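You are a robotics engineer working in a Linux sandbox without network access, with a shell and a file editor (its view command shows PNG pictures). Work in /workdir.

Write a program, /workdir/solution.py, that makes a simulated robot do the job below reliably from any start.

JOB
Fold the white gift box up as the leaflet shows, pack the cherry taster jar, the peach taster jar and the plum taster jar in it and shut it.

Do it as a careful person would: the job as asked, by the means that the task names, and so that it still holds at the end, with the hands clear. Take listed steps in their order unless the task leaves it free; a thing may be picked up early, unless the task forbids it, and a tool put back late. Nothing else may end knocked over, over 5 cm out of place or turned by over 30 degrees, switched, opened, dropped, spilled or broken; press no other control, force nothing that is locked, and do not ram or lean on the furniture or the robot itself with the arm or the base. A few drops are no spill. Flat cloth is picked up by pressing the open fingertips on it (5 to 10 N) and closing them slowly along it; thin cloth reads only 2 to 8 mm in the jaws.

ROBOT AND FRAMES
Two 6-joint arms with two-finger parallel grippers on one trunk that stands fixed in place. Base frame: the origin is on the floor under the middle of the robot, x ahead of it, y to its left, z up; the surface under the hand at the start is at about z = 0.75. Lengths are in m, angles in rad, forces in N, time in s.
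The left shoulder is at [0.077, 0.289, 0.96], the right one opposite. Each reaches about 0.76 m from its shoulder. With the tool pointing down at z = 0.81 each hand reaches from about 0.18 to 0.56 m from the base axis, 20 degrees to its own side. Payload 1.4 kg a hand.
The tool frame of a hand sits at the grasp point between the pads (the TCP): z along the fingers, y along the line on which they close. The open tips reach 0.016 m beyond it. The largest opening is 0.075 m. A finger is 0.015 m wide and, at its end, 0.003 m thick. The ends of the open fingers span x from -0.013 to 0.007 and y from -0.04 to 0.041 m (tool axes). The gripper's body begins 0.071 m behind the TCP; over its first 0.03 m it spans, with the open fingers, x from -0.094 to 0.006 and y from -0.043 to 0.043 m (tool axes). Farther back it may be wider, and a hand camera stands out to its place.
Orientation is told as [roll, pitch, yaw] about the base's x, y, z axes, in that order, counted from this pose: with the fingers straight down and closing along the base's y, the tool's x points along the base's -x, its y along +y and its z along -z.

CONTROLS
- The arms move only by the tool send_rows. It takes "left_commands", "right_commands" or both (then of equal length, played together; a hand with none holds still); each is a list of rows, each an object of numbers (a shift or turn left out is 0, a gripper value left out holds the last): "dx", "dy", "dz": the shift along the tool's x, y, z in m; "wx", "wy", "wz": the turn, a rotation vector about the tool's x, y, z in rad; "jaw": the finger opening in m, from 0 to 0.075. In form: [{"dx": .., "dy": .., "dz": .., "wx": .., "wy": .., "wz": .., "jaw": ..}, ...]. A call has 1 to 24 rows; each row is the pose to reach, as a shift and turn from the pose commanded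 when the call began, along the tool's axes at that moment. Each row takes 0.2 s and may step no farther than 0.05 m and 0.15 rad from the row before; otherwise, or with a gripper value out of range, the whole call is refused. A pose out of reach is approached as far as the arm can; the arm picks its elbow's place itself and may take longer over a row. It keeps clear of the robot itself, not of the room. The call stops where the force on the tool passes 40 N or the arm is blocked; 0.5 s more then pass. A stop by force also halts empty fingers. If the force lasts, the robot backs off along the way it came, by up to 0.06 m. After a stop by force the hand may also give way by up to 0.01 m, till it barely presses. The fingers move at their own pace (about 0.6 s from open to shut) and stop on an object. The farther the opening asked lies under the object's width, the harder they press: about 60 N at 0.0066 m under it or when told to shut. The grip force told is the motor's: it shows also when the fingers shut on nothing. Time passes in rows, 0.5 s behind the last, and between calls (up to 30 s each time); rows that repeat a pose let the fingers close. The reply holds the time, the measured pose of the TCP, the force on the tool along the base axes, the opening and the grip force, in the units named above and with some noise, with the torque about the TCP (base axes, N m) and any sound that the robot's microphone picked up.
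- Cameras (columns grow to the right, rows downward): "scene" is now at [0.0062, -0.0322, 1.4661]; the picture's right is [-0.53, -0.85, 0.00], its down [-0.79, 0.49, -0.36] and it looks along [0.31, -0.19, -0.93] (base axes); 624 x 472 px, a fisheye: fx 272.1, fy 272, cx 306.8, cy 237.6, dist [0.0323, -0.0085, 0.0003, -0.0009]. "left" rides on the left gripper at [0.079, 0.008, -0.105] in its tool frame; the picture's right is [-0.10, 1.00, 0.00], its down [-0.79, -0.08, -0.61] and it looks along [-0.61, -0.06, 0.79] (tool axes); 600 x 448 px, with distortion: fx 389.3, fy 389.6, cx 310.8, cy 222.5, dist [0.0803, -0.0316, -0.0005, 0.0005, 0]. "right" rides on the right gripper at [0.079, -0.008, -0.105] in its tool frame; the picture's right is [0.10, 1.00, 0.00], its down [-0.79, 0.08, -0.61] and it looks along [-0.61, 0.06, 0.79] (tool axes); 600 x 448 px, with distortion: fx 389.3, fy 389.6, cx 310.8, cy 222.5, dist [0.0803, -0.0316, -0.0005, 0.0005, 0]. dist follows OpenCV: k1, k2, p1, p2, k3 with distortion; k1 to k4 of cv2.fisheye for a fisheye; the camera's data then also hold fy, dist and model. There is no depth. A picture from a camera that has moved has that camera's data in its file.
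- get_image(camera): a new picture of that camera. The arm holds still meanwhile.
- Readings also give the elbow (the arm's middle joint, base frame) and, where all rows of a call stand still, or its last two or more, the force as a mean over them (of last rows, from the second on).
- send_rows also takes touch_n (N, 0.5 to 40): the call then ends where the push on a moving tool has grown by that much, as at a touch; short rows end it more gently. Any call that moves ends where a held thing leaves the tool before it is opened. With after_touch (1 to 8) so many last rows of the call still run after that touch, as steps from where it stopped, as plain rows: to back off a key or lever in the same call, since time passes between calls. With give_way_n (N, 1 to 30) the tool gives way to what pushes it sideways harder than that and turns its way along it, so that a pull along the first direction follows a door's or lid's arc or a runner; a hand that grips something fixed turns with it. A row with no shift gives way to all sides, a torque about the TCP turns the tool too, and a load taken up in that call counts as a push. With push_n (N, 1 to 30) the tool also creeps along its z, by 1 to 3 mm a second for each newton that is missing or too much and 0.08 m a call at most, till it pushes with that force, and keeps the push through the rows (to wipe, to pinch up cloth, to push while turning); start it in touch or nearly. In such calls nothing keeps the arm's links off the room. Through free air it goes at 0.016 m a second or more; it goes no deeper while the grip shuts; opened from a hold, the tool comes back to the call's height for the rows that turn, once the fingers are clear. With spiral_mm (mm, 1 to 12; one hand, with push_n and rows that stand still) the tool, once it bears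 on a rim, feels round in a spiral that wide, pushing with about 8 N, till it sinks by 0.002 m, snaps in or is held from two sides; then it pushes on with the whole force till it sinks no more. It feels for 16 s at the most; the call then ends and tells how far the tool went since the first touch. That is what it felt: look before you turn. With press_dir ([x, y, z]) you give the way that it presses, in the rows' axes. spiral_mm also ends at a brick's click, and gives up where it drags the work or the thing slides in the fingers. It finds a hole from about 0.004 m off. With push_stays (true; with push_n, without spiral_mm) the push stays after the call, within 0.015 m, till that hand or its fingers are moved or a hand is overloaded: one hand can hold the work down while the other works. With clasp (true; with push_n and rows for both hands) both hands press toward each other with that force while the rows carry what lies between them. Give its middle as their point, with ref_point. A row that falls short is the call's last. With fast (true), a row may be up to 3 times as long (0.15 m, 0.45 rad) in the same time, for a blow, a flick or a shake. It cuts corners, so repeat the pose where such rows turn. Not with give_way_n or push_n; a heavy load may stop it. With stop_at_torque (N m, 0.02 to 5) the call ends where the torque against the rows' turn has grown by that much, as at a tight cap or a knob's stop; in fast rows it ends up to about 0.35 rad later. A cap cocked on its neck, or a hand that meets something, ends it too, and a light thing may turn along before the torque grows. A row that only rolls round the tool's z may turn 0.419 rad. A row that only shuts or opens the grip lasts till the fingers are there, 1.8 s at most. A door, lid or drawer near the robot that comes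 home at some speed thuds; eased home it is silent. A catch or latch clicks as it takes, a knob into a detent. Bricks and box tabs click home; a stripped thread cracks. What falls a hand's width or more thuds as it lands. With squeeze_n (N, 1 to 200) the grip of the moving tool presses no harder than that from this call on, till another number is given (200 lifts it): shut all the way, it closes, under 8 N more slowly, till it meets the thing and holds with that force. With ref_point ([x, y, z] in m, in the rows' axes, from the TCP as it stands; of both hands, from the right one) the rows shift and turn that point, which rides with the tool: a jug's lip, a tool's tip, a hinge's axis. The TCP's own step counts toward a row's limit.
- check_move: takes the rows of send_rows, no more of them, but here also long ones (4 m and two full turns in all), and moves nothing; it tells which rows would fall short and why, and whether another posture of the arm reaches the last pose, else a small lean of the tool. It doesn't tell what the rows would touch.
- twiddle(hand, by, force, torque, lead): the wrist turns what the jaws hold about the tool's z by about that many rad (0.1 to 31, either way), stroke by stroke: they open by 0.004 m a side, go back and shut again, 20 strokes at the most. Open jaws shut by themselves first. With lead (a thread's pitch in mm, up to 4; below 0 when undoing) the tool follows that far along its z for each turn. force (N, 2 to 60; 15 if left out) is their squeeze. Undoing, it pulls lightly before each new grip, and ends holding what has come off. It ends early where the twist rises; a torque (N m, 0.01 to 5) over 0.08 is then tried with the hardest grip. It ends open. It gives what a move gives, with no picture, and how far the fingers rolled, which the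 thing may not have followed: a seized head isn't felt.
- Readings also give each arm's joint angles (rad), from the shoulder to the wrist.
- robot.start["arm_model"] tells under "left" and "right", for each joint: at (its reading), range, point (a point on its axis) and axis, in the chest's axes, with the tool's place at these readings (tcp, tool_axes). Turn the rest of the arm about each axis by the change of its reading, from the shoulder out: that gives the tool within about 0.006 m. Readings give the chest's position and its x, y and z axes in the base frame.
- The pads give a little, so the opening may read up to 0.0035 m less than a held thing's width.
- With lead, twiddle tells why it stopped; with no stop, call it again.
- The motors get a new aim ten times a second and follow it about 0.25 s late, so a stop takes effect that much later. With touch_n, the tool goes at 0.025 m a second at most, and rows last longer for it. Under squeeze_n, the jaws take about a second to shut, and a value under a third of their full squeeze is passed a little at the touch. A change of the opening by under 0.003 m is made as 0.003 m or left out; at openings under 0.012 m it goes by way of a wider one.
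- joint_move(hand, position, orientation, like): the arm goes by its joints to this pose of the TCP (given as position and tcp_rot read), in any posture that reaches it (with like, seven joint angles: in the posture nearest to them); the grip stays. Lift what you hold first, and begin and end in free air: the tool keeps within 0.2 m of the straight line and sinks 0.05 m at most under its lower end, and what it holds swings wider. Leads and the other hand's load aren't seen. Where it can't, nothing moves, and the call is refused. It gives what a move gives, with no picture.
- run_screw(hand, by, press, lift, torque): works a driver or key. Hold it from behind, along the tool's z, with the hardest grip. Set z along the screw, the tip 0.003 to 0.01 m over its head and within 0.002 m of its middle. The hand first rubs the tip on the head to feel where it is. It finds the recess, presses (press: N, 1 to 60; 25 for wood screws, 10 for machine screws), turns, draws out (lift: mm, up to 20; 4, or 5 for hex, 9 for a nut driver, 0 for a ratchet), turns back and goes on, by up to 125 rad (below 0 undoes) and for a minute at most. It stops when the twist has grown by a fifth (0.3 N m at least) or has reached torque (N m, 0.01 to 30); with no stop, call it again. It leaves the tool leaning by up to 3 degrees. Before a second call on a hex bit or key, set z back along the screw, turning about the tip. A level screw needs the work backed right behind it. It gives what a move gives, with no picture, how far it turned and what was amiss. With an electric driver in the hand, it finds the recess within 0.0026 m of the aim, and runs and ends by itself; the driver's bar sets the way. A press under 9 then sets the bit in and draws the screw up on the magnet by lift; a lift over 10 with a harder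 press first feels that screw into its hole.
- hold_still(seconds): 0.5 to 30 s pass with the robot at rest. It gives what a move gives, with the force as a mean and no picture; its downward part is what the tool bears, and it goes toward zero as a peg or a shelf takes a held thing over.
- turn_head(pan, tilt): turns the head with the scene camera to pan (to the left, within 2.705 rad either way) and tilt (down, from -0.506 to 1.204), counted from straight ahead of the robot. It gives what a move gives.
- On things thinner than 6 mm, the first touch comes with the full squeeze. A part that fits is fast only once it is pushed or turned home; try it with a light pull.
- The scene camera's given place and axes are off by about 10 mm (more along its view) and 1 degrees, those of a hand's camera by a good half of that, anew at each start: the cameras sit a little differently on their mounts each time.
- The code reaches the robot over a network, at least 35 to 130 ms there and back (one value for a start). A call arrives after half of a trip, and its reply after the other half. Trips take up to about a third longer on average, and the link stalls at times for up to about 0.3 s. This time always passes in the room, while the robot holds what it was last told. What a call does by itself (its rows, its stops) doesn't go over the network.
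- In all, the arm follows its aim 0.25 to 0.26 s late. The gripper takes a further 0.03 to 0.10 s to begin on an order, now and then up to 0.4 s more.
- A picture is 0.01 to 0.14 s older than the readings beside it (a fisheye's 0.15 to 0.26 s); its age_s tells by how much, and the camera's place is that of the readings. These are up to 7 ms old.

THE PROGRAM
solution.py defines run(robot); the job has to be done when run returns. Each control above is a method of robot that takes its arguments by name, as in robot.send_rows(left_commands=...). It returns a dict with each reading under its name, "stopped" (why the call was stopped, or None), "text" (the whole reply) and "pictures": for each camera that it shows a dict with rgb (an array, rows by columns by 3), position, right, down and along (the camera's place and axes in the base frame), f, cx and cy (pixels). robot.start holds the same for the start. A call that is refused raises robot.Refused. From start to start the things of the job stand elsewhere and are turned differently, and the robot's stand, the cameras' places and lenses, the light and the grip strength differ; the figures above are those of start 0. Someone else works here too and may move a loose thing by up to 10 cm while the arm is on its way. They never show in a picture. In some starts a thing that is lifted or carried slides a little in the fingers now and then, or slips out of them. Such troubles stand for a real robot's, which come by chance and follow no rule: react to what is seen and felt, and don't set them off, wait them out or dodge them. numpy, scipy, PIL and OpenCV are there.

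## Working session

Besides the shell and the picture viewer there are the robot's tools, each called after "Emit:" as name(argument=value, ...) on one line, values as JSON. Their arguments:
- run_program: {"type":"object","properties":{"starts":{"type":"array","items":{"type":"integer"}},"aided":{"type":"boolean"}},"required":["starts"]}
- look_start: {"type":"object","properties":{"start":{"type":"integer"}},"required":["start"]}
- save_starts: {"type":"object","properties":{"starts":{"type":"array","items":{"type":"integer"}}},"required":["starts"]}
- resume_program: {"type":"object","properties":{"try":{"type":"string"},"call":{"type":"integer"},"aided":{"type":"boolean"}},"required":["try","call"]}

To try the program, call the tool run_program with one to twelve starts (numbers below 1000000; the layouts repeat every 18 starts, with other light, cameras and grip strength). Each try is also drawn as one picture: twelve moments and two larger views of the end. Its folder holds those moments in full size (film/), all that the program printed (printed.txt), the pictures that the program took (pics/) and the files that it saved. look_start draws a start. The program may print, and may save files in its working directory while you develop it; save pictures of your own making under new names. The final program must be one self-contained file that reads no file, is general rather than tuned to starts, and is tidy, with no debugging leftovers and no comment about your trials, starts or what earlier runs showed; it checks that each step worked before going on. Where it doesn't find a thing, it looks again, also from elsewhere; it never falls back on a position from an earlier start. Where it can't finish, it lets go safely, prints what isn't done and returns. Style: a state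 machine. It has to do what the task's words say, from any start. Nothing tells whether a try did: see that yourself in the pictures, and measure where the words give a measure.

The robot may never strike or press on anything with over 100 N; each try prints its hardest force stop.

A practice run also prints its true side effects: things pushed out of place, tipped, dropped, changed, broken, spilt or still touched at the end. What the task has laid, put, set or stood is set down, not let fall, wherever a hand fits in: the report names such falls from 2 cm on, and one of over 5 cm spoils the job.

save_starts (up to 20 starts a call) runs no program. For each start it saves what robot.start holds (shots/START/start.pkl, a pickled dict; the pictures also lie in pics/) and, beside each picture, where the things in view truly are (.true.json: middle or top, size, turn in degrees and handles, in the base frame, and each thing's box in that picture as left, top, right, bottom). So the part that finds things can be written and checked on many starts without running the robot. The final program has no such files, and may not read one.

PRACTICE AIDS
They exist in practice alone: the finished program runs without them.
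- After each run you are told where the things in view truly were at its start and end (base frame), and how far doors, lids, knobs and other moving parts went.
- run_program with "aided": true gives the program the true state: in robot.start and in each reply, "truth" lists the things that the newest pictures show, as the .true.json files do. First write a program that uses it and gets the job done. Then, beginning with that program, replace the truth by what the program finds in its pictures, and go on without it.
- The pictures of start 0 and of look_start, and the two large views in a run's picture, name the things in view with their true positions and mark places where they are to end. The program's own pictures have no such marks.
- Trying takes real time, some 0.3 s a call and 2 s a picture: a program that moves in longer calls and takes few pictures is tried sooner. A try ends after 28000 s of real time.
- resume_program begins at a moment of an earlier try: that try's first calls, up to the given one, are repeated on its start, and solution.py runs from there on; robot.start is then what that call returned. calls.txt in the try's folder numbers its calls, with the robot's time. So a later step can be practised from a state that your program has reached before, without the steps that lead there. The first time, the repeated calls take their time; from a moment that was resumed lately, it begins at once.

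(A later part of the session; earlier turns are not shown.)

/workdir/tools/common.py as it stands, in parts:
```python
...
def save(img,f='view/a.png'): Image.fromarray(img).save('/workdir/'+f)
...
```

Emit:
run_program(starts=[192,193,194,195,196,197,198,199,201,208])

```text
start 192: the program ran to its end; ended at 1618 s after 700 calls; force stops 0; side effects: none; picture: runs/099_start192/film.png
truly, at the start (base frame, m): white gift box middle [0.473, 0.141, 0.751], turned -50.0 degrees; cherry taster jar middle [0.306, -0.165, 0.773], turned -83.0 degrees; white gift box inside top [0.476, 0.144, 0.753], turned -50.0 degrees; peach taster jar middle [0.385, -0.156, 0.773], turned -83.0 degrees; plum taster jar middle [0.465, -0.146, 0.773], turned -83.0 degrees; taster jar tray middle [0.385, -0.156, 0.755], turned -83.0 degrees; white gift box left front ear middle [0.339, 0.175, 0.751], turned to -0.0 degrees (shut 90.0, open 0.0); white gift box front wall middle [0.411, 0.088, 0.751], turned to 0.0 degrees (shut 90.0, open 0.0); white gift box right front ear middle [0.485, 0.003, 0.751], turned to -0.0 degrees (shut 90.0, open 0.0); white gift box left outer wall middle [0.393, 0.236, 0.751], turned to -0.0 degrees (shut 90.0, open 0.0); white gift box left wall top middle [0.371, 0.262, 0.751], turned to -0.0 degrees (shut 90.0, open 0.0); white gift box left inner wall middle [0.349, 0.287, 0.751], turned to -0.0 degrees (shut 90.0, open 0.0); white gift box left back ear middle [0.462, 0.279, 0.751], turned to 0.0 degrees (shut 90.0, open 0.0); white gift box right outer wall middle [0.553, 0.047, 0.751], turned to -0.0 degrees (shut 90.0, open 0.0); white gift box right wall top middle [0.575, 0.021, 0.751], turned to -0.0 degrees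 (shut 90.0, open 0.0); white gift box right inner wall middle [0.597, -0.004, 0.751], turned to -0.0 degrees (shut 90.0, open 0.0)
truly, at the end (base frame, m): white gift box left wall top middle [0.393, 0.12, 0.812], turned to 94.4 degrees (shut 90.0, open 0.0); taster jar tray middle [0.385, -0.156, 0.755], turned -83.0 degrees; white gift box left front ear middle [0.364, 0.115, 0.781], turned to 89.4 degrees (shut 90.0, open 0.0); white gift box left outer wall middle [0.392, 0.123, 0.782], turned to 89.6 degrees (shut 90.0, open 0.0); white gift box left inner wall middle [0.393, 0.116, 0.782], turned to 84.9 degrees (shut 90.0, open 0.0); white gift box left lid wing middle [0.395, 0.111, 0.788], turned to 92.3 degrees (shut 90.0, open 0.0); white gift box right wall top middle [0.421, -0.058, 0.813], turned to 86.0 degrees (shut 90.0, open 0.0)
truly, parts that move: white gift box left front ear turns from 90 (shut) to 0 (open) degrees: -0 at the start, -28 to 169.2 on the way, 89.4 at the end; white gift box front wall turns from 90 (shut) to 0 (open) degrees: 0 at the start, 0 to 147.1 on the way, 89.2 at the end; white gift box right front ear turns from 90 (shut) to 0 (open) degrees: -0 at the start, -28 to 164.5 on the way, 89.4 at the end; white gift box left outer wall turns from 90 (shut) to 0 (open) degrees: -0 at the start, -0 to 90.4 on the way, 89.6 at the end; white gift box left wall top turns from 90 (shut) to 0 (open) degrees: -0 at the start, -0 to 98.7 on the way, 94.4 at the end; white gift box left inner wall turns from 90 (shut) to 0 (open) degrees: -0 at the start, -0 to 110.2 on the way, 84.9 at the end; white gift box left back ear turns from 90 (shut) to 0 (open) degrees: 0 at the start, -22.2 to 155.5 on the way, 89.5 at the end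; white gift box right outer wall turns from 90 (shut) to 0 (open) degrees: -0 at the start, -0 to 90.3 on the way, 89.6 at the end
pick_jar: a move was stopped: stopped in row 1 (right hand): the held thing left the tool; the commanded pose is now the measured one
The box is folded, packed and shut.

start 193: the program ran to its end; ended at 1950 s after 839 calls; force stops 0; side effects: none; picture: runs/099_start193/film.png
truly, at the start (base frame, m): white gift box middle [0.332, 0.126, 0.751], turned -67.0 degrees; cherry taster jar middle [0.257, -0.329, 0.773], turned -27.0 degrees; white gift box inside top [0.335, 0.127, 0.753], turned -67.0 degrees; peach taster jar middle [0.293, -0.257, 0.773], turned -27.0 degrees; plum taster jar middle [0.33, -0.186, 0.773], turned -27.0 degrees; white gift box right front ear middle [0.301, -0.009, 0.751], turned to -0.0 degrees (shut 90.0, open 0.0); white gift box front wall middle [0.256, 0.094, 0.751], turned to 0.0 degrees (shut 90.0, open 0.0); white gift box right outer wall middle [0.38, 0.012, 0.751], turned to -0.0 degrees (shut 90.0, open 0.0); white gift box right wall top middle [0.393, -0.02, 0.751], turned to -0.0 degrees (shut 90.0, open 0.0); taster jar tray middle [0.293, -0.257, 0.755], turned -27.0 degrees; white gift box right inner wall middle [0.406, -0.05, 0.751], turned to -0.0 degrees (shut 90.0, open 0.0); white gift box left front ear middle [0.214, 0.198, 0.751], turned to -0.0 degrees (shut 90.0, open 0.0); white gift box right back ear middle [0.45, 0.053, 0.751], turned to 0.0 degrees (shut 90.0, open 0.0); white gift box back wall middle [0.408, 0.158, 0.751], turned to -0.0 degrees (shut 90.0, open 0.0); white gift box left outer wall middle [0.284, 0.24, 0.751], turned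 to -0.0 degrees (shut 90.0, open 0.0); white gift box left wall top middle [0.271, 0.271, 0.751], turned to -0.0 degrees (shut 90.0, open 0.0)
truly, at the end (base frame, m): taster jar tray middle [0.293, -0.257, 0.755], turned -27.0 degrees; white gift box left wall top middle [0.367, 0.11, 0.812], turned to 94.7 degrees (shut 90.0, open 0.0); white gift box left outer wall middle [0.367, 0.113, 0.782], turned to 89.6 degrees (shut 90.0, open 0.0); white gift box left inner wall middle [0.368, 0.106, 0.782], turned to 84.6 degrees (shut 90.0, open 0.0); white gift box left lid wing middle [0.37, 0.102, 0.788], turned to 91.2 degrees (shut 90.0, open 0.0); white gift box right wall top middle [0.399, -0.068, 0.813], turned to 83.1 degrees (shut 90.0, open 0.0); white gift box right front ear middle [0.37, -0.073, 0.781], turned to 89.4 degrees (shut 90.0, open 0.0); white gift box right outer wall middle [0.4, -0.071, 0.782], turned to 89.6 degrees (shut 90.0, open 0.0); white gift box right inner wall middle [0.398, -0.064, 0.784], turned to 96.2 degrees (shut 90.0, open 0.0); white gift box right lid wing middle [0.399, -0.059, 0.788], turned to 90.0 degrees (shut 90.0, open 0.0)
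truly, parts that move: white gift box right front ear turns from 90 (shut) to 0 (open) degrees: -0 at the start, -55.3 to 169.4 on the way, 89.4 at the end; white gift box front wall turns from 90 (shut) to 0 (open) degrees: 0 at the start, -0.1 to 154.4 on the way, 89.3 at the end; white gift box right outer wall turns from 90 (shut) to 0 (open) degrees: -0 at the start, -0 to 90.4 on the way, 89.6 at the end; white gift box right wall top turns from 90 (shut) to 0 (open) degrees: -0 at the start, -0 to 99.2 on the way, 83.1 at the end; white gift box right inner wall turns from 90 (shut) to 0 (open) degrees: -0 at the start, -0 to 110 on the way, 96.2 at the end; white gift box left front ear turns from 90 (shut) to 0 (open) degrees: -0 at the start, -55.3 to 166 on the way, 89.4 at the end; white gift box right back ear turns from 90 (shut) to 0 (open) degrees: 0 at the start, -5.1 to 154.1 on the way, 89.4 at the end; white gift box back wall turns from 90 (shut) to 0 (open) degrees: -0 at the start, -0 to 143.9 on the way, 91.2 at the end
The box is folded, packed and shut.

start 194: the program ran to its end; ended at 1638 s after 725 calls; force stops 0; side effects: none; picture: runs/099_start194/film.png
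truly, at the start (base frame, m): white gift box middle [0.316, 0.113, 0.751], turned -94.0 degrees; cherry taster jar middle [0.324, -0.221, 0.773], turned -106.0 degrees; white gift box inside top [0.32, 0.113, 0.753], turned -94.0 degrees; peach taster jar middle [0.401, -0.243, 0.773], turned -106.0 degrees; plum taster jar middle [0.478, -0.265, 0.773], turned -106.0 degrees; white gift box right front ear middle [0.227, 0.007, 0.751], turned to -0.0 degrees (shut 90.0, open 0.0); white gift box right outer wall middle [0.307, -0.011, 0.751], turned to -0.0 degrees (shut 90.0, open 0.0); white gift box front wall middle [0.235, 0.119, 0.751], turned to 0.0 degrees (shut 90.0, open 0.0); white gift box right wall top middle [0.304, -0.045, 0.751], turned to -0.0 degrees (shut 90.0, open 0.0); white gift box right back ear middle [0.388, -0.005, 0.751], turned to 0.0 degrees (shut 90.0, open 0.0); white gift box right inner wall middle [0.302, -0.077, 0.751], turned to -0.0 degrees (shut 90.0, open 0.0); white gift box back wall middle [0.398, 0.107, 0.751], turned to -0.0 degrees (shut 90.0, open 0.0); white gift box left front ear middle [0.244, 0.231, 0.751], turned to -0.0 degrees (shut 90.0, open 0.0); white gift box left outer wall middle [0.326, 0.237, 0.751], turned to -0.0 degrees (shut 90.0, open 0.0); white gift box right lid wing middle [0.47, -0.004, 0.751], turned to 0.0 degrees (shut 90.0, open 0.0); white gift box lid middle [0.478, 0.101, 0.751], turned to -0.0 degrees (shut 90.0, open 0.0)
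truly, at the end (base frame, m): white gift box middle [0.387, 0.005, 0.751], turned -76.0 degrees; taster jar tray middle [0.401, -0.243, 0.755], turned -106.0 degrees; white gift box left wall top middle [0.365, 0.092, 0.812], turned to 93.9 degrees (shut 90.0, open 0.0); white gift box left outer wall middle [0.364, 0.095, 0.782], turned to 89.6 degrees (shut 90.0, open 0.0); white gift box left front ear middle [0.337, 0.085, 0.781], turned to 89.4 degrees (shut 90.0, open 0.0); white gift box left inner wall middle [0.366, 0.089, 0.782], turned to 85.5 degrees (shut 90.0, open 0.0); white gift box left lid wing middle [0.369, 0.084, 0.788], turned to 90.8 degrees (shut 90.0, open 0.0); white gift box right wall top middle [0.409, -0.083, 0.813], turned to 84.2 degrees (shut 90.0, open 0.0); white gift box right outer wall middle [0.41, -0.086, 0.782], turned to 89.6 degrees (shut 90.0, open 0.0); white gift box right inner wall middle [0.408, -0.079, 0.784], turned to 95.1 degrees (shut 90.0, open 0.0)
truly, parts that move: white gift box right front ear turns from 90 (shut) to 0 (open) degrees: -0 at the start, -75.8 to 169 on the way, 89.4 at the end; white gift box right outer wall turns from 90 (shut) to 0 (open) degrees: -0 at the start, -0 to 90.4 on the way, 89.6 at the end; white gift box front wall turns from 90 (shut) to 0 (open) degrees: 0 at the start, 0 to 160.3 on the way, 89.3 at the end; white gift box right wall top turns from 90 (shut) to 0 (open) degrees: -0 at the start, -0.1 to 98.8 on the way, 84.2 at the end; white gift box right back ear turns from 90 (shut) to 0 (open) degrees: 0 at the start, -20.1 to 154.7 on the way, 89.5 at the end; white gift box right inner wall turns from 90 (shut) to 0 (open) degrees: -0 at the start, -0.1 to 110.6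 on the way, 95.1 at the end; white gift box back wall turns from 90 (shut) to 0 (open) degrees: -0 at the start, -0 to 145.1 on the way, 91.2 at the end; white gift box left front ear turns from 90 (shut) to 0 (open) degrees: -0 at the start, -75.8 to 170.2 on the way, 89.4 at the end
The box is folded, packed and shut.

start 195: the program ran to its end; ended at 1841 s after 773 calls; force stops 0; side effects: none; picture: runs/099_start195/film.png
truly, at the start (base frame, m): white gift box middle [0.421, 0.098, 0.751], turned -106.0 degrees; cherry taster jar middle [0.325, -0.253, 0.773], turned -69.0 degrees; white gift box inside top [0.425, 0.097, 0.753], turned -106.0 degrees; peach taster jar middle [0.4, -0.225, 0.773], turned -69.0 degrees; plum taster jar middle [0.475, -0.196, 0.773], turned -69.0 degrees; white gift box right front ear middle [0.312, 0.013, 0.751], turned to -0.0 degrees (shut 90.0, open 0.0); taster jar tray middle [0.4, -0.225, 0.755], turned -69.0 degrees; white gift box front wall middle [0.342, 0.121, 0.751], turned to 0.0 degrees (shut 90.0, open 0.0); white gift box right outer wall middle [0.386, -0.021, 0.751], turned to -0.0 degrees (shut 90.0, open 0.0); white gift box right wall top middle [0.376, -0.053, 0.751], turned to -0.0 degrees (shut 90.0, open 0.0); white gift box right inner wall middle [0.367, -0.085, 0.751], turned to -0.0 degrees (shut 90.0, open 0.0); white gift box left front ear middle [0.375, 0.229, 0.751], turned to -0.0 degrees (shut 90.0, open 0.0); white gift box right back ear middle [0.466, -0.033, 0.751], turned to 0.0 degrees (shut 90.0, open 0.0); white gift box back wall middle [0.5, 0.075, 0.751], turned to -0.0 degrees (shut 90.0, open 0.0); white gift box left outer wall middle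 [0.456, 0.217, 0.751], turned to -0.0 degrees (shut 90.0, open 0.0); white gift box left wall top middle [0.465, 0.25, 0.751], turned to -0.0 degrees (shut 90.0, open 0.0)
truly, at the end (base frame, m): white gift box middle [0.414, 0.012, 0.751], turned -83.0 degrees; taster jar tray middle [0.4, -0.225, 0.755], turned -69.0 degrees; white gift box left wall top middle [0.403, 0.101, 0.812], turned to 94.8 degrees (shut 90.0, open 0.0); white gift box left outer wall middle [0.403, 0.105, 0.782], turned to 89.6 degrees (shut 90.0, open 0.0); white gift box left inner wall middle [0.404, 0.098, 0.782], turned to 84.5 degrees (shut 90.0, open 0.0); white gift box left lid wing middle [0.405, 0.094, 0.788], turned to 89.0 degrees (shut 90.0, open 0.0); white gift box right wall top middle [0.425, -0.078, 0.813], turned to 88.0 degrees (shut 90.0, open 0.0); white gift box right outer wall middle [0.425, -0.081, 0.782], turned to 89.5 degrees (shut 90.0, open 0.0); white gift box right inner wall middle [0.424, -0.074, 0.783], turned to 91.4 degrees (shut 90.0, open 0.0)
truly, parts that move: white gift box right front ear turns from 90 (shut) to 0 (open) degrees: -0 at the start, -76.2 to 168.6 on the way, 89.4 at the end; white gift box front wall turns from 90 (shut) to 0 (open) degrees: 0 at the start, -0.4 to 160.5 on the way, 89.2 at the end; white gift box right outer wall turns from 90 (shut) to 0 (open) degrees: -0 at the start, -0.3 to 90.4 on the way, 89.5 at the end; white gift box right wall top turns from 90 (shut) to 0 (open) degrees: -0 at the start, -0.1 to 98.8 on the way, 88 at the end; white gift box right inner wall turns from 90 (shut) to 0 (open) degrees: -0 at the start, -0 to 102.3 on the way, 91.4 at the end; white gift box left front ear turns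 from 90 (shut) to 0 (open) degrees: -0 at the start, -76.2 to 171.9 on the way, 89.4 at the end; white gift box right back ear turns from 90 (shut) to 0 (open) degrees: 0 at the start, -21 to 154.5 on the way, 89.4 at the end; white gift box back wall turns from 90 (shut) to 0 (open) degrees: -0 at the start, -0 to 145.4 on the way, 91.2 at the end
The box is folded, packed and shut.

start 196: the program ran to its end; ended at 1808 s after 759 calls; force stops 0; side effects: none; picture: runs/099_start196/film.png
truly, at the start (base frame, m): white gift box middle [0.325, 0.271, 0.751], turned -96.0 degrees; cherry taster jar middle [0.452, -0.12, 0.773], turned 121.0 degrees; white gift box inside top [0.329, 0.271, 0.753], turned -96.0 degrees; peach taster jar middle [0.383, -0.161, 0.773], turned 121.0 degrees; plum taster jar middle [0.315, -0.202, 0.773], turned 121.0 degrees; taster jar tray middle [0.383, -0.161, 0.755], turned 121.0 degrees; white gift box right outer wall middle [0.312, 0.148, 0.751], turned to -0.0 degrees (shut 90.0, open 0.0); white gift box back wall middle [0.407, 0.263, 0.751], turned to -0.0 degrees (shut 90.0, open 0.0); white gift box front wall middle [0.244, 0.28, 0.751], turned to 0.0 degrees (shut 90.0, open 0.0); white gift box right back ear middle [0.393, 0.151, 0.751], turned to 0.0 degrees (shut 90.0, open 0.0); white gift box right front ear middle [0.233, 0.168, 0.751], turned to -0.0 degrees (shut 90.0, open 0.0); white gift box right wall top middle [0.309, 0.114, 0.751], turned to -0.0 degrees (shut 90.0, open 0.0); white gift box right inner wall middle [0.305, 0.082, 0.751], turned to -0.0 degrees (shut 90.0, open 0.0); white gift box lid middle [0.487, 0.254, 0.751], turned to -0.0 degrees (shut 90.0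, open 0.0); white gift box left outer wall middle [0.338, 0.395, 0.751], turned to -0.0 degrees (shut 90.0, open 0.0); white gift box right lid wing middle [0.476, 0.15, 0.751], turned to 0.0 degrees (shut 90.0, open 0.0)
truly, at the end (base frame, m): white gift box middle [0.396, 0.089, 0.751], turned -127.0 degrees; white gift box left front ear middle [0.426, 0.179, 0.781], turned to 89.4 degrees (shut 90.0, open 0.0); taster jar tray middle [0.383, -0.161, 0.755], turned 121.0 degrees; white gift box left wall top middle [0.45, 0.161, 0.813], turned to 84.4 degrees (shut 90.0, open 0.0); white gift box front wall middle [0.354, 0.12, 0.782], turned to 89.2 degrees (shut 90.0, open 0.0); white gift box tuck flap middle [0.356, 0.118, 0.781], turned to 88.1 degrees (shut 90.0, open 0.0); white gift box left outer wall middle [0.452, 0.164, 0.782], turned to 89.6 degrees (shut 90.0, open 0.0); white gift box left inner wall middle [0.447, 0.158, 0.784], turned to 94.9 degrees (shut 90.0, open 0.0); white gift box lid middle [0.396, 0.089, 0.81], turned to 91.5 degrees (shut 90.0, open 0.0)
truly, parts that move: white gift box right outer wall turns from 90 (shut) to 0 (open) degrees: -0 at the start, -0 to 90.4 on the way, 89.6 at the end; white gift box back wall turns from 90 (shut) to 0 (open) degrees: -0 at the start, -0 to 146 on the way, 91.2 at the end; white gift box front wall turns from 90 (shut) to 0 (open) degrees: 0 at the start, -0.1 to 159 on the way, 89.2 at the end; white gift box right back ear turns from 90 (shut) to 0 (open) degrees: 0 at the start, -9.3 to 149.5 on the way, 89.5 at the end; white gift box right front ear turns from 90 (shut) to 0 (open) degrees: -0 at the start, -71.4 to 172 on the way, 89.4 at the end; white gift box right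 wall top turns from 90 (shut) to 0 (open) degrees: -0 at the start, -0.1 to 98.9 on the way, 91.7 at the end; white gift box right inner wall turns from 90 (shut) to 0 (open) degrees: -0 at the start, -0 to 110.9 on the way, 87.6 at the end; white gift box lid turns from 90 (shut) to 0 (open) degrees: -0 at the start, -5.6 to 91.5 on the way, 91.5 at the end
The box is folded, packed and shut.

start 197: the program ran to its end; ended at 1908 s after 786 calls; force stops 0; side effects: none; picture: runs/099_start197/film.png
truly, at the start (base frame, m): white gift box middle [0.381, 0.237, 0.751], turned -129.0 degrees; cherry taster jar middle [0.333, -0.125, 0.773], turned -104.0 degrees; white gift box inside top [0.384, 0.234, 0.753], turned -129.0 degrees; peach taster jar middle [0.411, -0.145, 0.773], turned -104.0 degrees; plum taster jar middle [0.488, -0.165, 0.773], turned -104.0 degrees; white gift box front wall middle [0.317, 0.288, 0.751], turned to 0.0 degrees (shut 90.0, open 0.0); white gift box back wall middle [0.445, 0.185, 0.751], turned to -0.0 degrees (shut 90.0, open 0.0); white gift box right outer wall middle [0.303, 0.14, 0.751], turned to -0.0 degrees (shut 90.0, open 0.0); white gift box right front ear middle [0.247, 0.199, 0.751], turned to -0.0 degrees (shut 90.0, open 0.0); white gift box right back ear middle [0.373, 0.099, 0.751], turned to 0.0 degrees (shut 90.0, open 0.0); white gift box right wall top middle [0.282, 0.114, 0.751], turned to -0.0 degrees (shut 90.0, open 0.0); white gift box left outer wall middle [0.458, 0.334, 0.751], turned to -0.0 degrees (shut 90.0, open 0.0); white gift box left front ear middle [0.388, 0.375, 0.751], turned to -0.0 degrees (shut 90.0, open 0.0); white gift box left back ear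 middle [0.514, 0.274, 0.751], turned to 0.0 degrees (shut 90.0, open 0.0); white gift box lid middle [0.507, 0.135, 0.751], turned to -0.0 degrees (shut 90.0, open 0.0); white gift box right inner wall middle [0.261, 0.088, 0.751], turned to -0.0 degrees (shut 90.0, open 0.0)
truly, at the end (base frame, m): white gift box left wall top middle [0.367, 0.145, 0.812], turned to 94.6 degrees (shut 90.0, open 0.0); white gift box left outer wall middle [0.366, 0.148, 0.782], turned to 89.6 degrees (shut 90.0, open 0.0); white gift box left inner wall middle [0.368, 0.142, 0.782], turned to 84.7 degrees (shut 90.0, open 0.0); white gift box left lid wing middle [0.371, 0.137, 0.788], turned to 92.1 degrees (shut 90.0, open 0.0); taster jar tray middle [0.411, -0.145, 0.755], turned -104.0 degrees; white gift box lid middle [0.392, 0.059, 0.81], turned to 91.5 degrees (shut 90.0, open 0.0); white gift box front wall middle [0.341, 0.044, 0.782], turned to 89.3 degrees (shut 90.0, open 0.0); white gift box tuck flap middle [0.344, 0.045, 0.781], turned to 88.1 degrees (shut 90.0, open 0.0)
truly, parts that move: white gift box front wall turns from 90 (shut) to 0 (open) degrees: 0 at the start, 0 to 148.8 on the way, 89.3 at the end; white gift box back wall turns from 90 (shut) to 0 (open) degrees: -0 at the start, -0 to 146 on the way, 91.2 at the end; white gift box right outer wall turns from 90 (shut) to 0 (open) degrees: -0 at the start, -0 to 90.4 on the way, 89.6 at the end; white gift box right front ear turns from 90 (shut) to 0 (open) degrees: -0 at the start, -35.4 to 171.4 on the way, 89.4 at the end; white gift box right back ear turns from 90 (shut) to 0 (open) degrees: 0 at the start, -9.2 to 150.4 on the way, 89.4 at the end; white gift box right wall top turns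 from 90 (shut) to 0 (open) degrees: -0 at the start, -0 to 99.2 on the way, 83.2 at the end; white gift box left outer wall turns from 90 (shut) to 0 (open) degrees: -0 at the start, -0 to 90.2 on the way, 89.6 at the end; white gift box left front ear turns from 90 (shut) to 0 (open) degrees: -0 at the start, -35.4 to 166.4 on the way, 89.4 at the end
The box is folded, packed and shut.

start 198: the program ran to its end; ended at 2121 s after 873 calls; force stops 1, the hardest at 40 N; side effects: none; picture: runs/099_start198/film.png
truly, at the start (base frame, m): white gift box middle [0.439, 0.144, 0.751], turned 48.0 degrees; cherry taster jar middle [0.357, -0.165, 0.773], turned -96.0 degrees; white gift box inside top [0.437, 0.146, 0.753], turned 48.0 degrees; peach taster jar middle [0.437, -0.173, 0.773], turned -96.0 degrees; plum taster jar middle [0.517, -0.181, 0.773], turned -96.0 degrees; white gift box left back ear middle [0.304, 0.114, 0.751], turned to 0.0 degrees (shut 90.0, open 0.0); white gift box left lid wing middle [0.249, 0.175, 0.751], turned to 0.0 degrees (shut 90.0, open 0.0); white gift box back wall middle [0.378, 0.199, 0.751], turned to -0.0 degrees (shut 90.0, open 0.0); white gift box left outer wall middle [0.357, 0.051, 0.751], turned to -0.0 degrees (shut 90.0, open 0.0); white gift box lid middle [0.319, 0.252, 0.751], turned to -0.0 degrees (shut 90.0, open 0.0); white gift box left wall top middle [0.334, 0.026, 0.751], turned to -0.0 degrees (shut 90.0, open 0.0); white gift box left inner wall middle [0.312, 0.002, 0.751], turned to -0.0 degrees (shut 90.0, open 0.0); white gift box tuck flap middle [0.262, 0.303, 0.751], turned to -0.0 degrees (shut 90.0, open 0.0); taster jar tray middle [0.437, -0.173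, 0.755], turned -96.0 degrees; white gift box left front ear middle [0.424, 0.006, 0.751], turned to -0.0 degrees (shut 90.0, open 0.0); white gift box front wall middle [0.5, 0.089, 0.751], turned to 0.0 degrees (shut 90.0, open 0.0)
truly, at the end (base frame, m): white gift box middle [0.38, 0.108, 0.751], turned -127.0 degrees; white gift box left front ear middle [0.41, 0.198, 0.781], turned to 89.6 degrees (shut 90.0, open 0.0); white gift box left wall top middle [0.434, 0.18, 0.813], turned to 85.1 degrees (shut 90.0, open 0.0); white gift box front wall middle [0.338, 0.139, 0.782], turned to 89.2 degrees (shut 90.0, open 0.0); white gift box tuck flap middle [0.341, 0.137, 0.781], turned to 88.2 degrees (shut 90.0, open 0.0); white gift box left outer wall middle [0.436, 0.183, 0.782], turned to 89.6 degrees (shut 90.0, open 0.0); white gift box left lid wing middle [0.43, 0.173, 0.788], turned to 89.4 degrees (shut 90.0, open 0.0); white gift box left inner wall middle [0.432, 0.177, 0.783], turned to 94.2 degrees (shut 90.0, open 0.0); white gift box lid middle [0.38, 0.108, 0.81], turned to 91.4 degrees (shut 90.0, open 0.0); taster jar tray middle [0.437, -0.173, 0.755], turned -96.0 degrees; white gift box right wall top middle [0.326, 0.036, 0.812], turned to 91.5 degrees (shut 90.0, open 0.0); white gift box back wall middle [0.421, 0.078, 0.782], turned to 91.2 degrees (shut 90.0, open 0.0); white gift box right inner wall middle [0.329, 0.039, 0.783], turned to 87.8 degrees (shut 90.0, open 0.0)
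truly, parts that move: white gift box left back ear turns from 90 (shut) to 0 (open) degrees: 0 at the start, -8.1 to 158.3 on the way, 89.5 at the end; white gift box left lid wing turns from 90 (shut) to 0 (open) degrees: 0 at the start, 0 to 158.1 on the way, 89.4 at the end; white gift box back wall turns from 90 (shut) to 0 (open) degrees: -0 at the start, -0 to 145.4 on the way, 91.2 at the end; white gift box left outer wall turns from 90 (shut) to 0 (open) degrees: -0 at the start, -0 to 90 on the way, 89.6 at the end; white gift box lid turns from 90 (shut) to 0 (open) degrees: -0 at the start, -3.8 to 91.4 on the way, 91.4 at the end; white gift box left wall top turns from 90 (shut) to 0 (open) degrees: -0 at the start, -0 to 98.3 on the way, 85.1 at the end; white gift box left inner wall turns from 90 (shut) to 0 (open) degrees: -0 at the start, -0 to 110.5 on the way, 94.2 at the end; white gift box tuck flap turns from 90 (shut) to 0 (open) degrees: -0 at the start, -1.6 to 134.5 on the way, 88.2 at the end
fold: a move was stopped: stopped in row 6 (left hand): the force on the tool passed its limit at 40 N (the readings are from after the stop); the commanded pose is now the measured one
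The box is folded, packed and shut.

start 199: the program ran to its end; ended at 1595 s after 700 calls; force stops 0; side effects: none; picture: runs/099_start199/film.png
truly, at the start (base frame, m): white gift box middle [0.388, 0.21, 0.751], turned -102.0 degrees; cherry taster jar middle [0.422, -0.252, 0.773], turned 51.0 degrees; peach taster jar middle [0.359, -0.202, 0.773], turned 51.0 degrees; plum taster jar middle [0.297, -0.152, 0.773], turned 51.0 degrees; taster jar tray middle [0.359, -0.202, 0.755], turned 51.0 degrees; white gift box right front ear middle [0.286, 0.116, 0.751], turned to -0.0 degrees (shut 90.0, open 0.0); white gift box right inner wall middle [0.349, 0.023, 0.751], turned to -0.0 degrees (shut 90.0, open 0.0); white gift box right outer wall middle [0.363, 0.088, 0.751], turned to -0.0 degrees (shut 90.0, open 0.0); white gift box right wall top middle [0.356, 0.055, 0.751], turned to -0.0 degrees (shut 90.0, open 0.0); white gift box front wall middle [0.308, 0.226, 0.751], turned to 0.0 degrees (shut 90.0, open 0.0); white gift box right back ear middle [0.444, 0.083, 0.751], turned to 0.0 degrees (shut 90.0, open 0.0); white gift box back wall middle [0.468, 0.193, 0.751], turned to -0.0 degrees (shut 90.0, open 0.0); white gift box left front ear middle [0.332, 0.336, 0.751], turned to -0.0 degrees (shut 90.0, open 0.0); white gift box right lid wing middle [0.526, 0.075, 0.751], turned to 0.0 degrees (shut 90.0, open 0.0); white gift box left outer wall middle [0.413, 0.331, 0.751], turned to -0.0 degrees (shut 90.0, open 0.0); white gift box lid middle [0.547, 0.177, 0.751], turned to -0.0 degrees (shut 90.0, open 0.0)
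truly, at the end (base frame, m): white gift box middle [0.413, 0.015, 0.751], turned -82.0 degrees; taster jar tray middle [0.359, -0.202, 0.755], turned 51.0 degrees; white gift box left wall top middle [0.401, 0.104, 0.812], turned to 94.7 degrees (shut 90.0, open 0.0); white gift box left front ear middle [0.372, 0.1, 0.781], turned to 89.4 degrees (shut 90.0, open 0.0); white gift box left outer wall middle [0.401, 0.108, 0.782], turned to 89.6 degrees (shut 90.0, open 0.0); white gift box left inner wall middle [0.401, 0.101, 0.782], turned to 84.6 degrees (shut 90.0, open 0.0); white gift box left lid wing middle [0.403, 0.096, 0.788], turned to 90.0 degrees (shut 90.0, open 0.0); white gift box right wall top middle [0.425, -0.074, 0.813], turned to 86.2 degrees (shut 90.0, open 0.0); white gift box right outer wall middle [0.425, -0.078, 0.782], turned to 89.6 degrees (shut 90.0, open 0.0); white gift box right inner wall middle [0.424, -0.071, 0.783], turned to 93.2 degrees (shut 90.0, open 0.0)
truly, parts that move: white gift box right front ear turns from 90 (shut) to 0 (open) degrees: -0 at the start, -72.6 to 170.4 on the way, 89.4 at the end; white gift box right inner wall turns from 90 (shut) to 0 (open) degrees: -0 at the start, -0 to 106.3 on the way, 93.2 at the end; white gift box right outer wall turns from 90 (shut) to 0 (open) degrees: -0 at the start, -0 to 90.4 on the way, 89.6 at the end; white gift box right wall top turns from 90 (shut) to 0 (open) degrees: -0 at the start, -0 to 98.9 on the way, 86.2 at the end; white gift box front wall turns from 90 (shut) to 0 (open) degrees: 0 at the start, 0 to 159.4 on the way, 89.2 at the end; white gift box right back ear turns from 90 (shut) to 0 (open) degrees: 0 at the start, -8.3 to 153 on the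 way, 89.4 at the end; white gift box back wall turns from 90 (shut) to 0 (open) degrees: -0 at the start, -0 to 145.5 on the way, 91.2 at the end; white gift box left front ear turns from 90 (shut) to 0 (open) degrees: -0 at the start, -72.6 to 172 on the way, 89.4 at the end
The box is folded, packed and shut.

start 201: the program ran to its end; ended at 1665 s after 719 calls; force stops 0; side effects: none; picture: runs/099_start201/film.png
truly, at the start (base frame, m): white gift box middle [0.393, 0.142, 0.751], turned -56.0 degrees; cherry taster jar middle [0.543, -0.19, 0.773], turned 86.0 degrees; white gift box inside top [0.396, 0.145, 0.753], turned -56.0 degrees; peach taster jar middle [0.463, -0.185, 0.773], turned 86.0 degrees; plum taster jar middle [0.383, -0.18, 0.773], turned 86.0 degrees; white gift box front wall middle [0.325, 0.097, 0.751], turned to 0.0 degrees (shut 90.0, open 0.0); white gift box left front ear middle [0.263, 0.19, 0.751], turned to -0.0 degrees (shut 90.0, open 0.0); white gift box right front ear middle [0.389, 0.004, 0.751], turned to -0.0 degrees (shut 90.0, open 0.0); white gift box left outer wall middle [0.324, 0.245, 0.751], turned to -0.0 degrees (shut 90.0, open 0.0); white gift box right outer wall middle [0.462, 0.04, 0.751], turned to -0.0 degrees (shut 90.0, open 0.0); white gift box left wall top middle [0.305, 0.273, 0.751], turned to -0.0 degrees (shut 90.0, open 0.0); white gift box back wall middle [0.461, 0.188, 0.751], turned to -0.0 degrees (shut 90.0, open 0.0); white gift box left back ear middle [0.397, 0.281, 0.751], turned to 0.0 degrees (shut 90.0, open 0.0); white gift box left inner wall middle [0.286, 0.3, 0.751], turned to -0.0 degrees (shut 90.0, open 0.0); white gift box right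 wall top middle [0.481, 0.012, 0.751], turned to -0.0 degrees (shut 90.0, open 0.0); white gift box right back ear middle [0.523, 0.094, 0.751], turned to 0.0 degrees (shut 90.0, open 0.0)
truly, at the end (base frame, m): white gift box middle [0.377, 0.09, 0.751], turned -121.0 degrees; white gift box left front ear middle [0.398, 0.183, 0.781], turned to 89.5 degrees (shut 90.0, open 0.0); white gift box left wall top middle [0.423, 0.168, 0.813], turned to 83.2 degrees (shut 90.0, open 0.0); white gift box left outer wall middle [0.425, 0.171, 0.782], turned to 89.6 degrees (shut 90.0, open 0.0); white gift box front wall middle [0.332, 0.117, 0.782], turned to 89.2 degrees (shut 90.0, open 0.0); white gift box tuck flap middle [0.335, 0.115, 0.781], turned to 88.1 degrees (shut 90.0, open 0.0); white gift box lid middle [0.377, 0.09, 0.81], turned to 91.5 degrees (shut 90.0, open 0.0); taster jar tray middle [0.463, -0.185, 0.755], turned 86.0 degrees
truly, parts that move: white gift box front wall turns from 90 (shut) to 0 (open) degrees: 0 at the start, 0 to 159.7 on the way, 89.2 at the end; white gift box left front ear turns from 90 (shut) to 0 (open) degrees: -0 at the start, -74 to 172 on the way, 89.5 at the end; white gift box right front ear turns from 90 (shut) to 0 (open) degrees: -0 at the start, -74 to 172 on the way, 89.4 at the end; white gift box left outer wall turns from 90 (shut) to 0 (open) degrees: -0 at the start, -0 to 90.4 on the way, 89.6 at the end; white gift box right outer wall turns from 90 (shut) to 0 (open) degrees: -0 at the start, -0 to 90.4 on the way, 89.6 at the end; white gift box left wall top turns from 90 (shut) to 0 (open) degrees: -0 at the start, -0 to 99 on the way, 83.2 at the end; white gift box back wall turns from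 90 (shut) to 0 (open) degrees: -0 at the start, -0 to 146.1 on the way, 91.2 at the end; white gift box left back ear turns from 90 (shut) to 0 (open) degrees: 0 at the start, -22.8 to 160.1 on the way, 89.5 at the end
The box is folded, packed and shut.

start 208: the program ran to its end; ended at 1699 s after 732 calls; force stops 0; side effects: none; picture: runs/099_start208/film.png
truly, at the start (base frame, m): white gift box middle [0.359, 0.254, 0.751], turned -78.0 degrees; cherry taster jar middle [0.501, -0.021, 0.773], turned -172.0 degrees; white gift box inside top [0.363, 0.255, 0.753], turned -78.0 degrees; peach taster jar middle [0.513, -0.1, 0.773], turned -172.0 degrees; plum taster jar middle [0.525, -0.179, 0.773], turned -172.0 degrees; white gift box front wall middle [0.279, 0.238, 0.751], turned to 0.0 degrees (shut 90.0, open 0.0); white gift box right front ear middle [0.303, 0.128, 0.751], turned to -0.0 degrees (shut 90.0, open 0.0); white gift box right outer wall middle [0.384, 0.133, 0.751], turned to -0.0 degrees (shut 90.0, open 0.0); white gift box right wall top middle [0.391, 0.1, 0.751], turned to -0.0 degrees (shut 90.0, open 0.0); white gift box left front ear middle [0.257, 0.348, 0.751], turned to -0.0 degrees (shut 90.0, open 0.0); white gift box right inner wall middle [0.398, 0.068, 0.751], turned to -0.0 degrees (shut 90.0, open 0.0); white gift box back wall middle [0.439, 0.271, 0.751], turned to -0.0 degrees (shut 90.0, open 0.0); white gift box right back ear middle [0.461, 0.161, 0.751], turned to 0.0 degrees (shut 90.0, open 0.0); white gift box left outer wall middle [0.333, 0.376, 0.751], turned to -0.0 degrees (shut 90.0, open 0.0); white gift box left wall top middle [0.326, 0.409, 0.751], turned to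 -0.0 degrees (shut 90.0, open 0.0); white gift box left back ear middle [0.414, 0.381, 0.751], turned to 0.0 degrees (shut 90.0, open 0.0)
truly, at the end (base frame, m): white gift box middle [0.371, 0.099, 0.751], turned -127.0 degrees; white gift box left front ear middle [0.402, 0.189, 0.781], turned to 89.4 degrees (shut 90.0, open 0.0); white gift box left wall top middle [0.425, 0.172, 0.813], turned to 86.5 degrees (shut 90.0, open 0.0); white gift box front wall middle [0.33, 0.131, 0.782], turned to 89.2 degrees (shut 90.0, open 0.0); white gift box tuck flap middle [0.332, 0.129, 0.781], turned to 88.2 degrees (shut 90.0, open 0.0); white gift box left outer wall middle [0.427, 0.174, 0.782], turned to 89.6 degrees (shut 90.0, open 0.0); white gift box left lid wing middle [0.421, 0.163, 0.788], turned to 93.3 degrees (shut 90.0, open 0.0); white gift box left inner wall middle [0.423, 0.168, 0.783], turned to 92.8 degrees (shut 90.0, open 0.0); white gift box lid middle [0.371, 0.099, 0.81], turned to 91.4 degrees (shut 90.0, open 0.0); white gift box right wall top middle [0.317, 0.027, 0.812], turned to 90.7 degrees (shut 90.0, open 0.0); white gift box back wall middle [0.412, 0.069, 0.782], turned to 91.2 degrees (shut 90.0, open 0.0)
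truly, parts that move: white gift box front wall turns from 90 (shut) to 0 (open) degrees: 0 at the start, 0 to 159.7 on the way, 89.2 at the end; white gift box right front ear turns from 90 (shut) to 0 (open) degrees: -0 at the start, -73.8 to 171.9 on the way, 89.4 at the end; white gift box right outer wall turns from 90 (shut) to 0 (open) degrees: -0 at the start, -0 to 90.4 on the way, 89.5 at the end; white gift box right wall top turns from 90 (shut) to 0 (open) degrees: -0 at the start, -0 to 98.9 on the way, 90.7 at the end; white gift box left front ear turns from 90 (shut) to 0 (open) degrees: -0 at the start, -73.8 to 165.6 on the way, 89.4 at the end; white gift box right inner wall turns from 90 (shut) to 0 (open) degrees: -0 at the start, -0 to 111.1 on the way, 88.6 at the end; white gift box back wall turns from 90 (shut) to 0 (open) degrees: -0 at the start, -0 to 144.5 on the way, 91.2 at the end; white gift box right back ear turns from 90 (shut) to 0 (open) degrees: 0 at the start, -6.7 to 154.4 on the way, 89.4 at the end
The box is folded, packed and shut.
```

```bash
cd /workdir && cmp solution.py final_099.py && cmp solution.py runs/099_start208/solution.py && echo same && python3 - <<'E'
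import glob,re,os,numpy as np,cv2
from PIL import Image
def row(s):
    fs=sorted(glob.glob(f'/workdir/runs/099_start{s}/pics/*.png'),key=lambda g:int(re.findall(r'\d+',os.path.basename(g))[0]))
    hand=[f for f in fs if 'scene' not in f]
    ims=[]
    for f in (hand[-8],hand[-7],hand[-2],hand[-1]):
        im=np.array(Image.open(f).convert('RGB'))[:380,50:550]
        im=(255*(im/255.)**0.7).astype('uint8')
        im=cv2.resize(im,None,fx=0.8,fy=0.8,interpolation=cv2.INTER_AREA); cv2.putText(im,str(s)+' '+os.path.basename(f),(3,14),0,0.5,(255,255,0),1); ims.append(im)
    return np.hstack(ims)
Image.fromarray(np.vstack([row(s) for s in (192,193,194,195,196)])).save('/workdir/view/a.png')
Image.fromarray(np.vstack([row(s) for s in (197,198,199,201,208)])).save('/workdir/view/b.png')
E
```

```text
same
```

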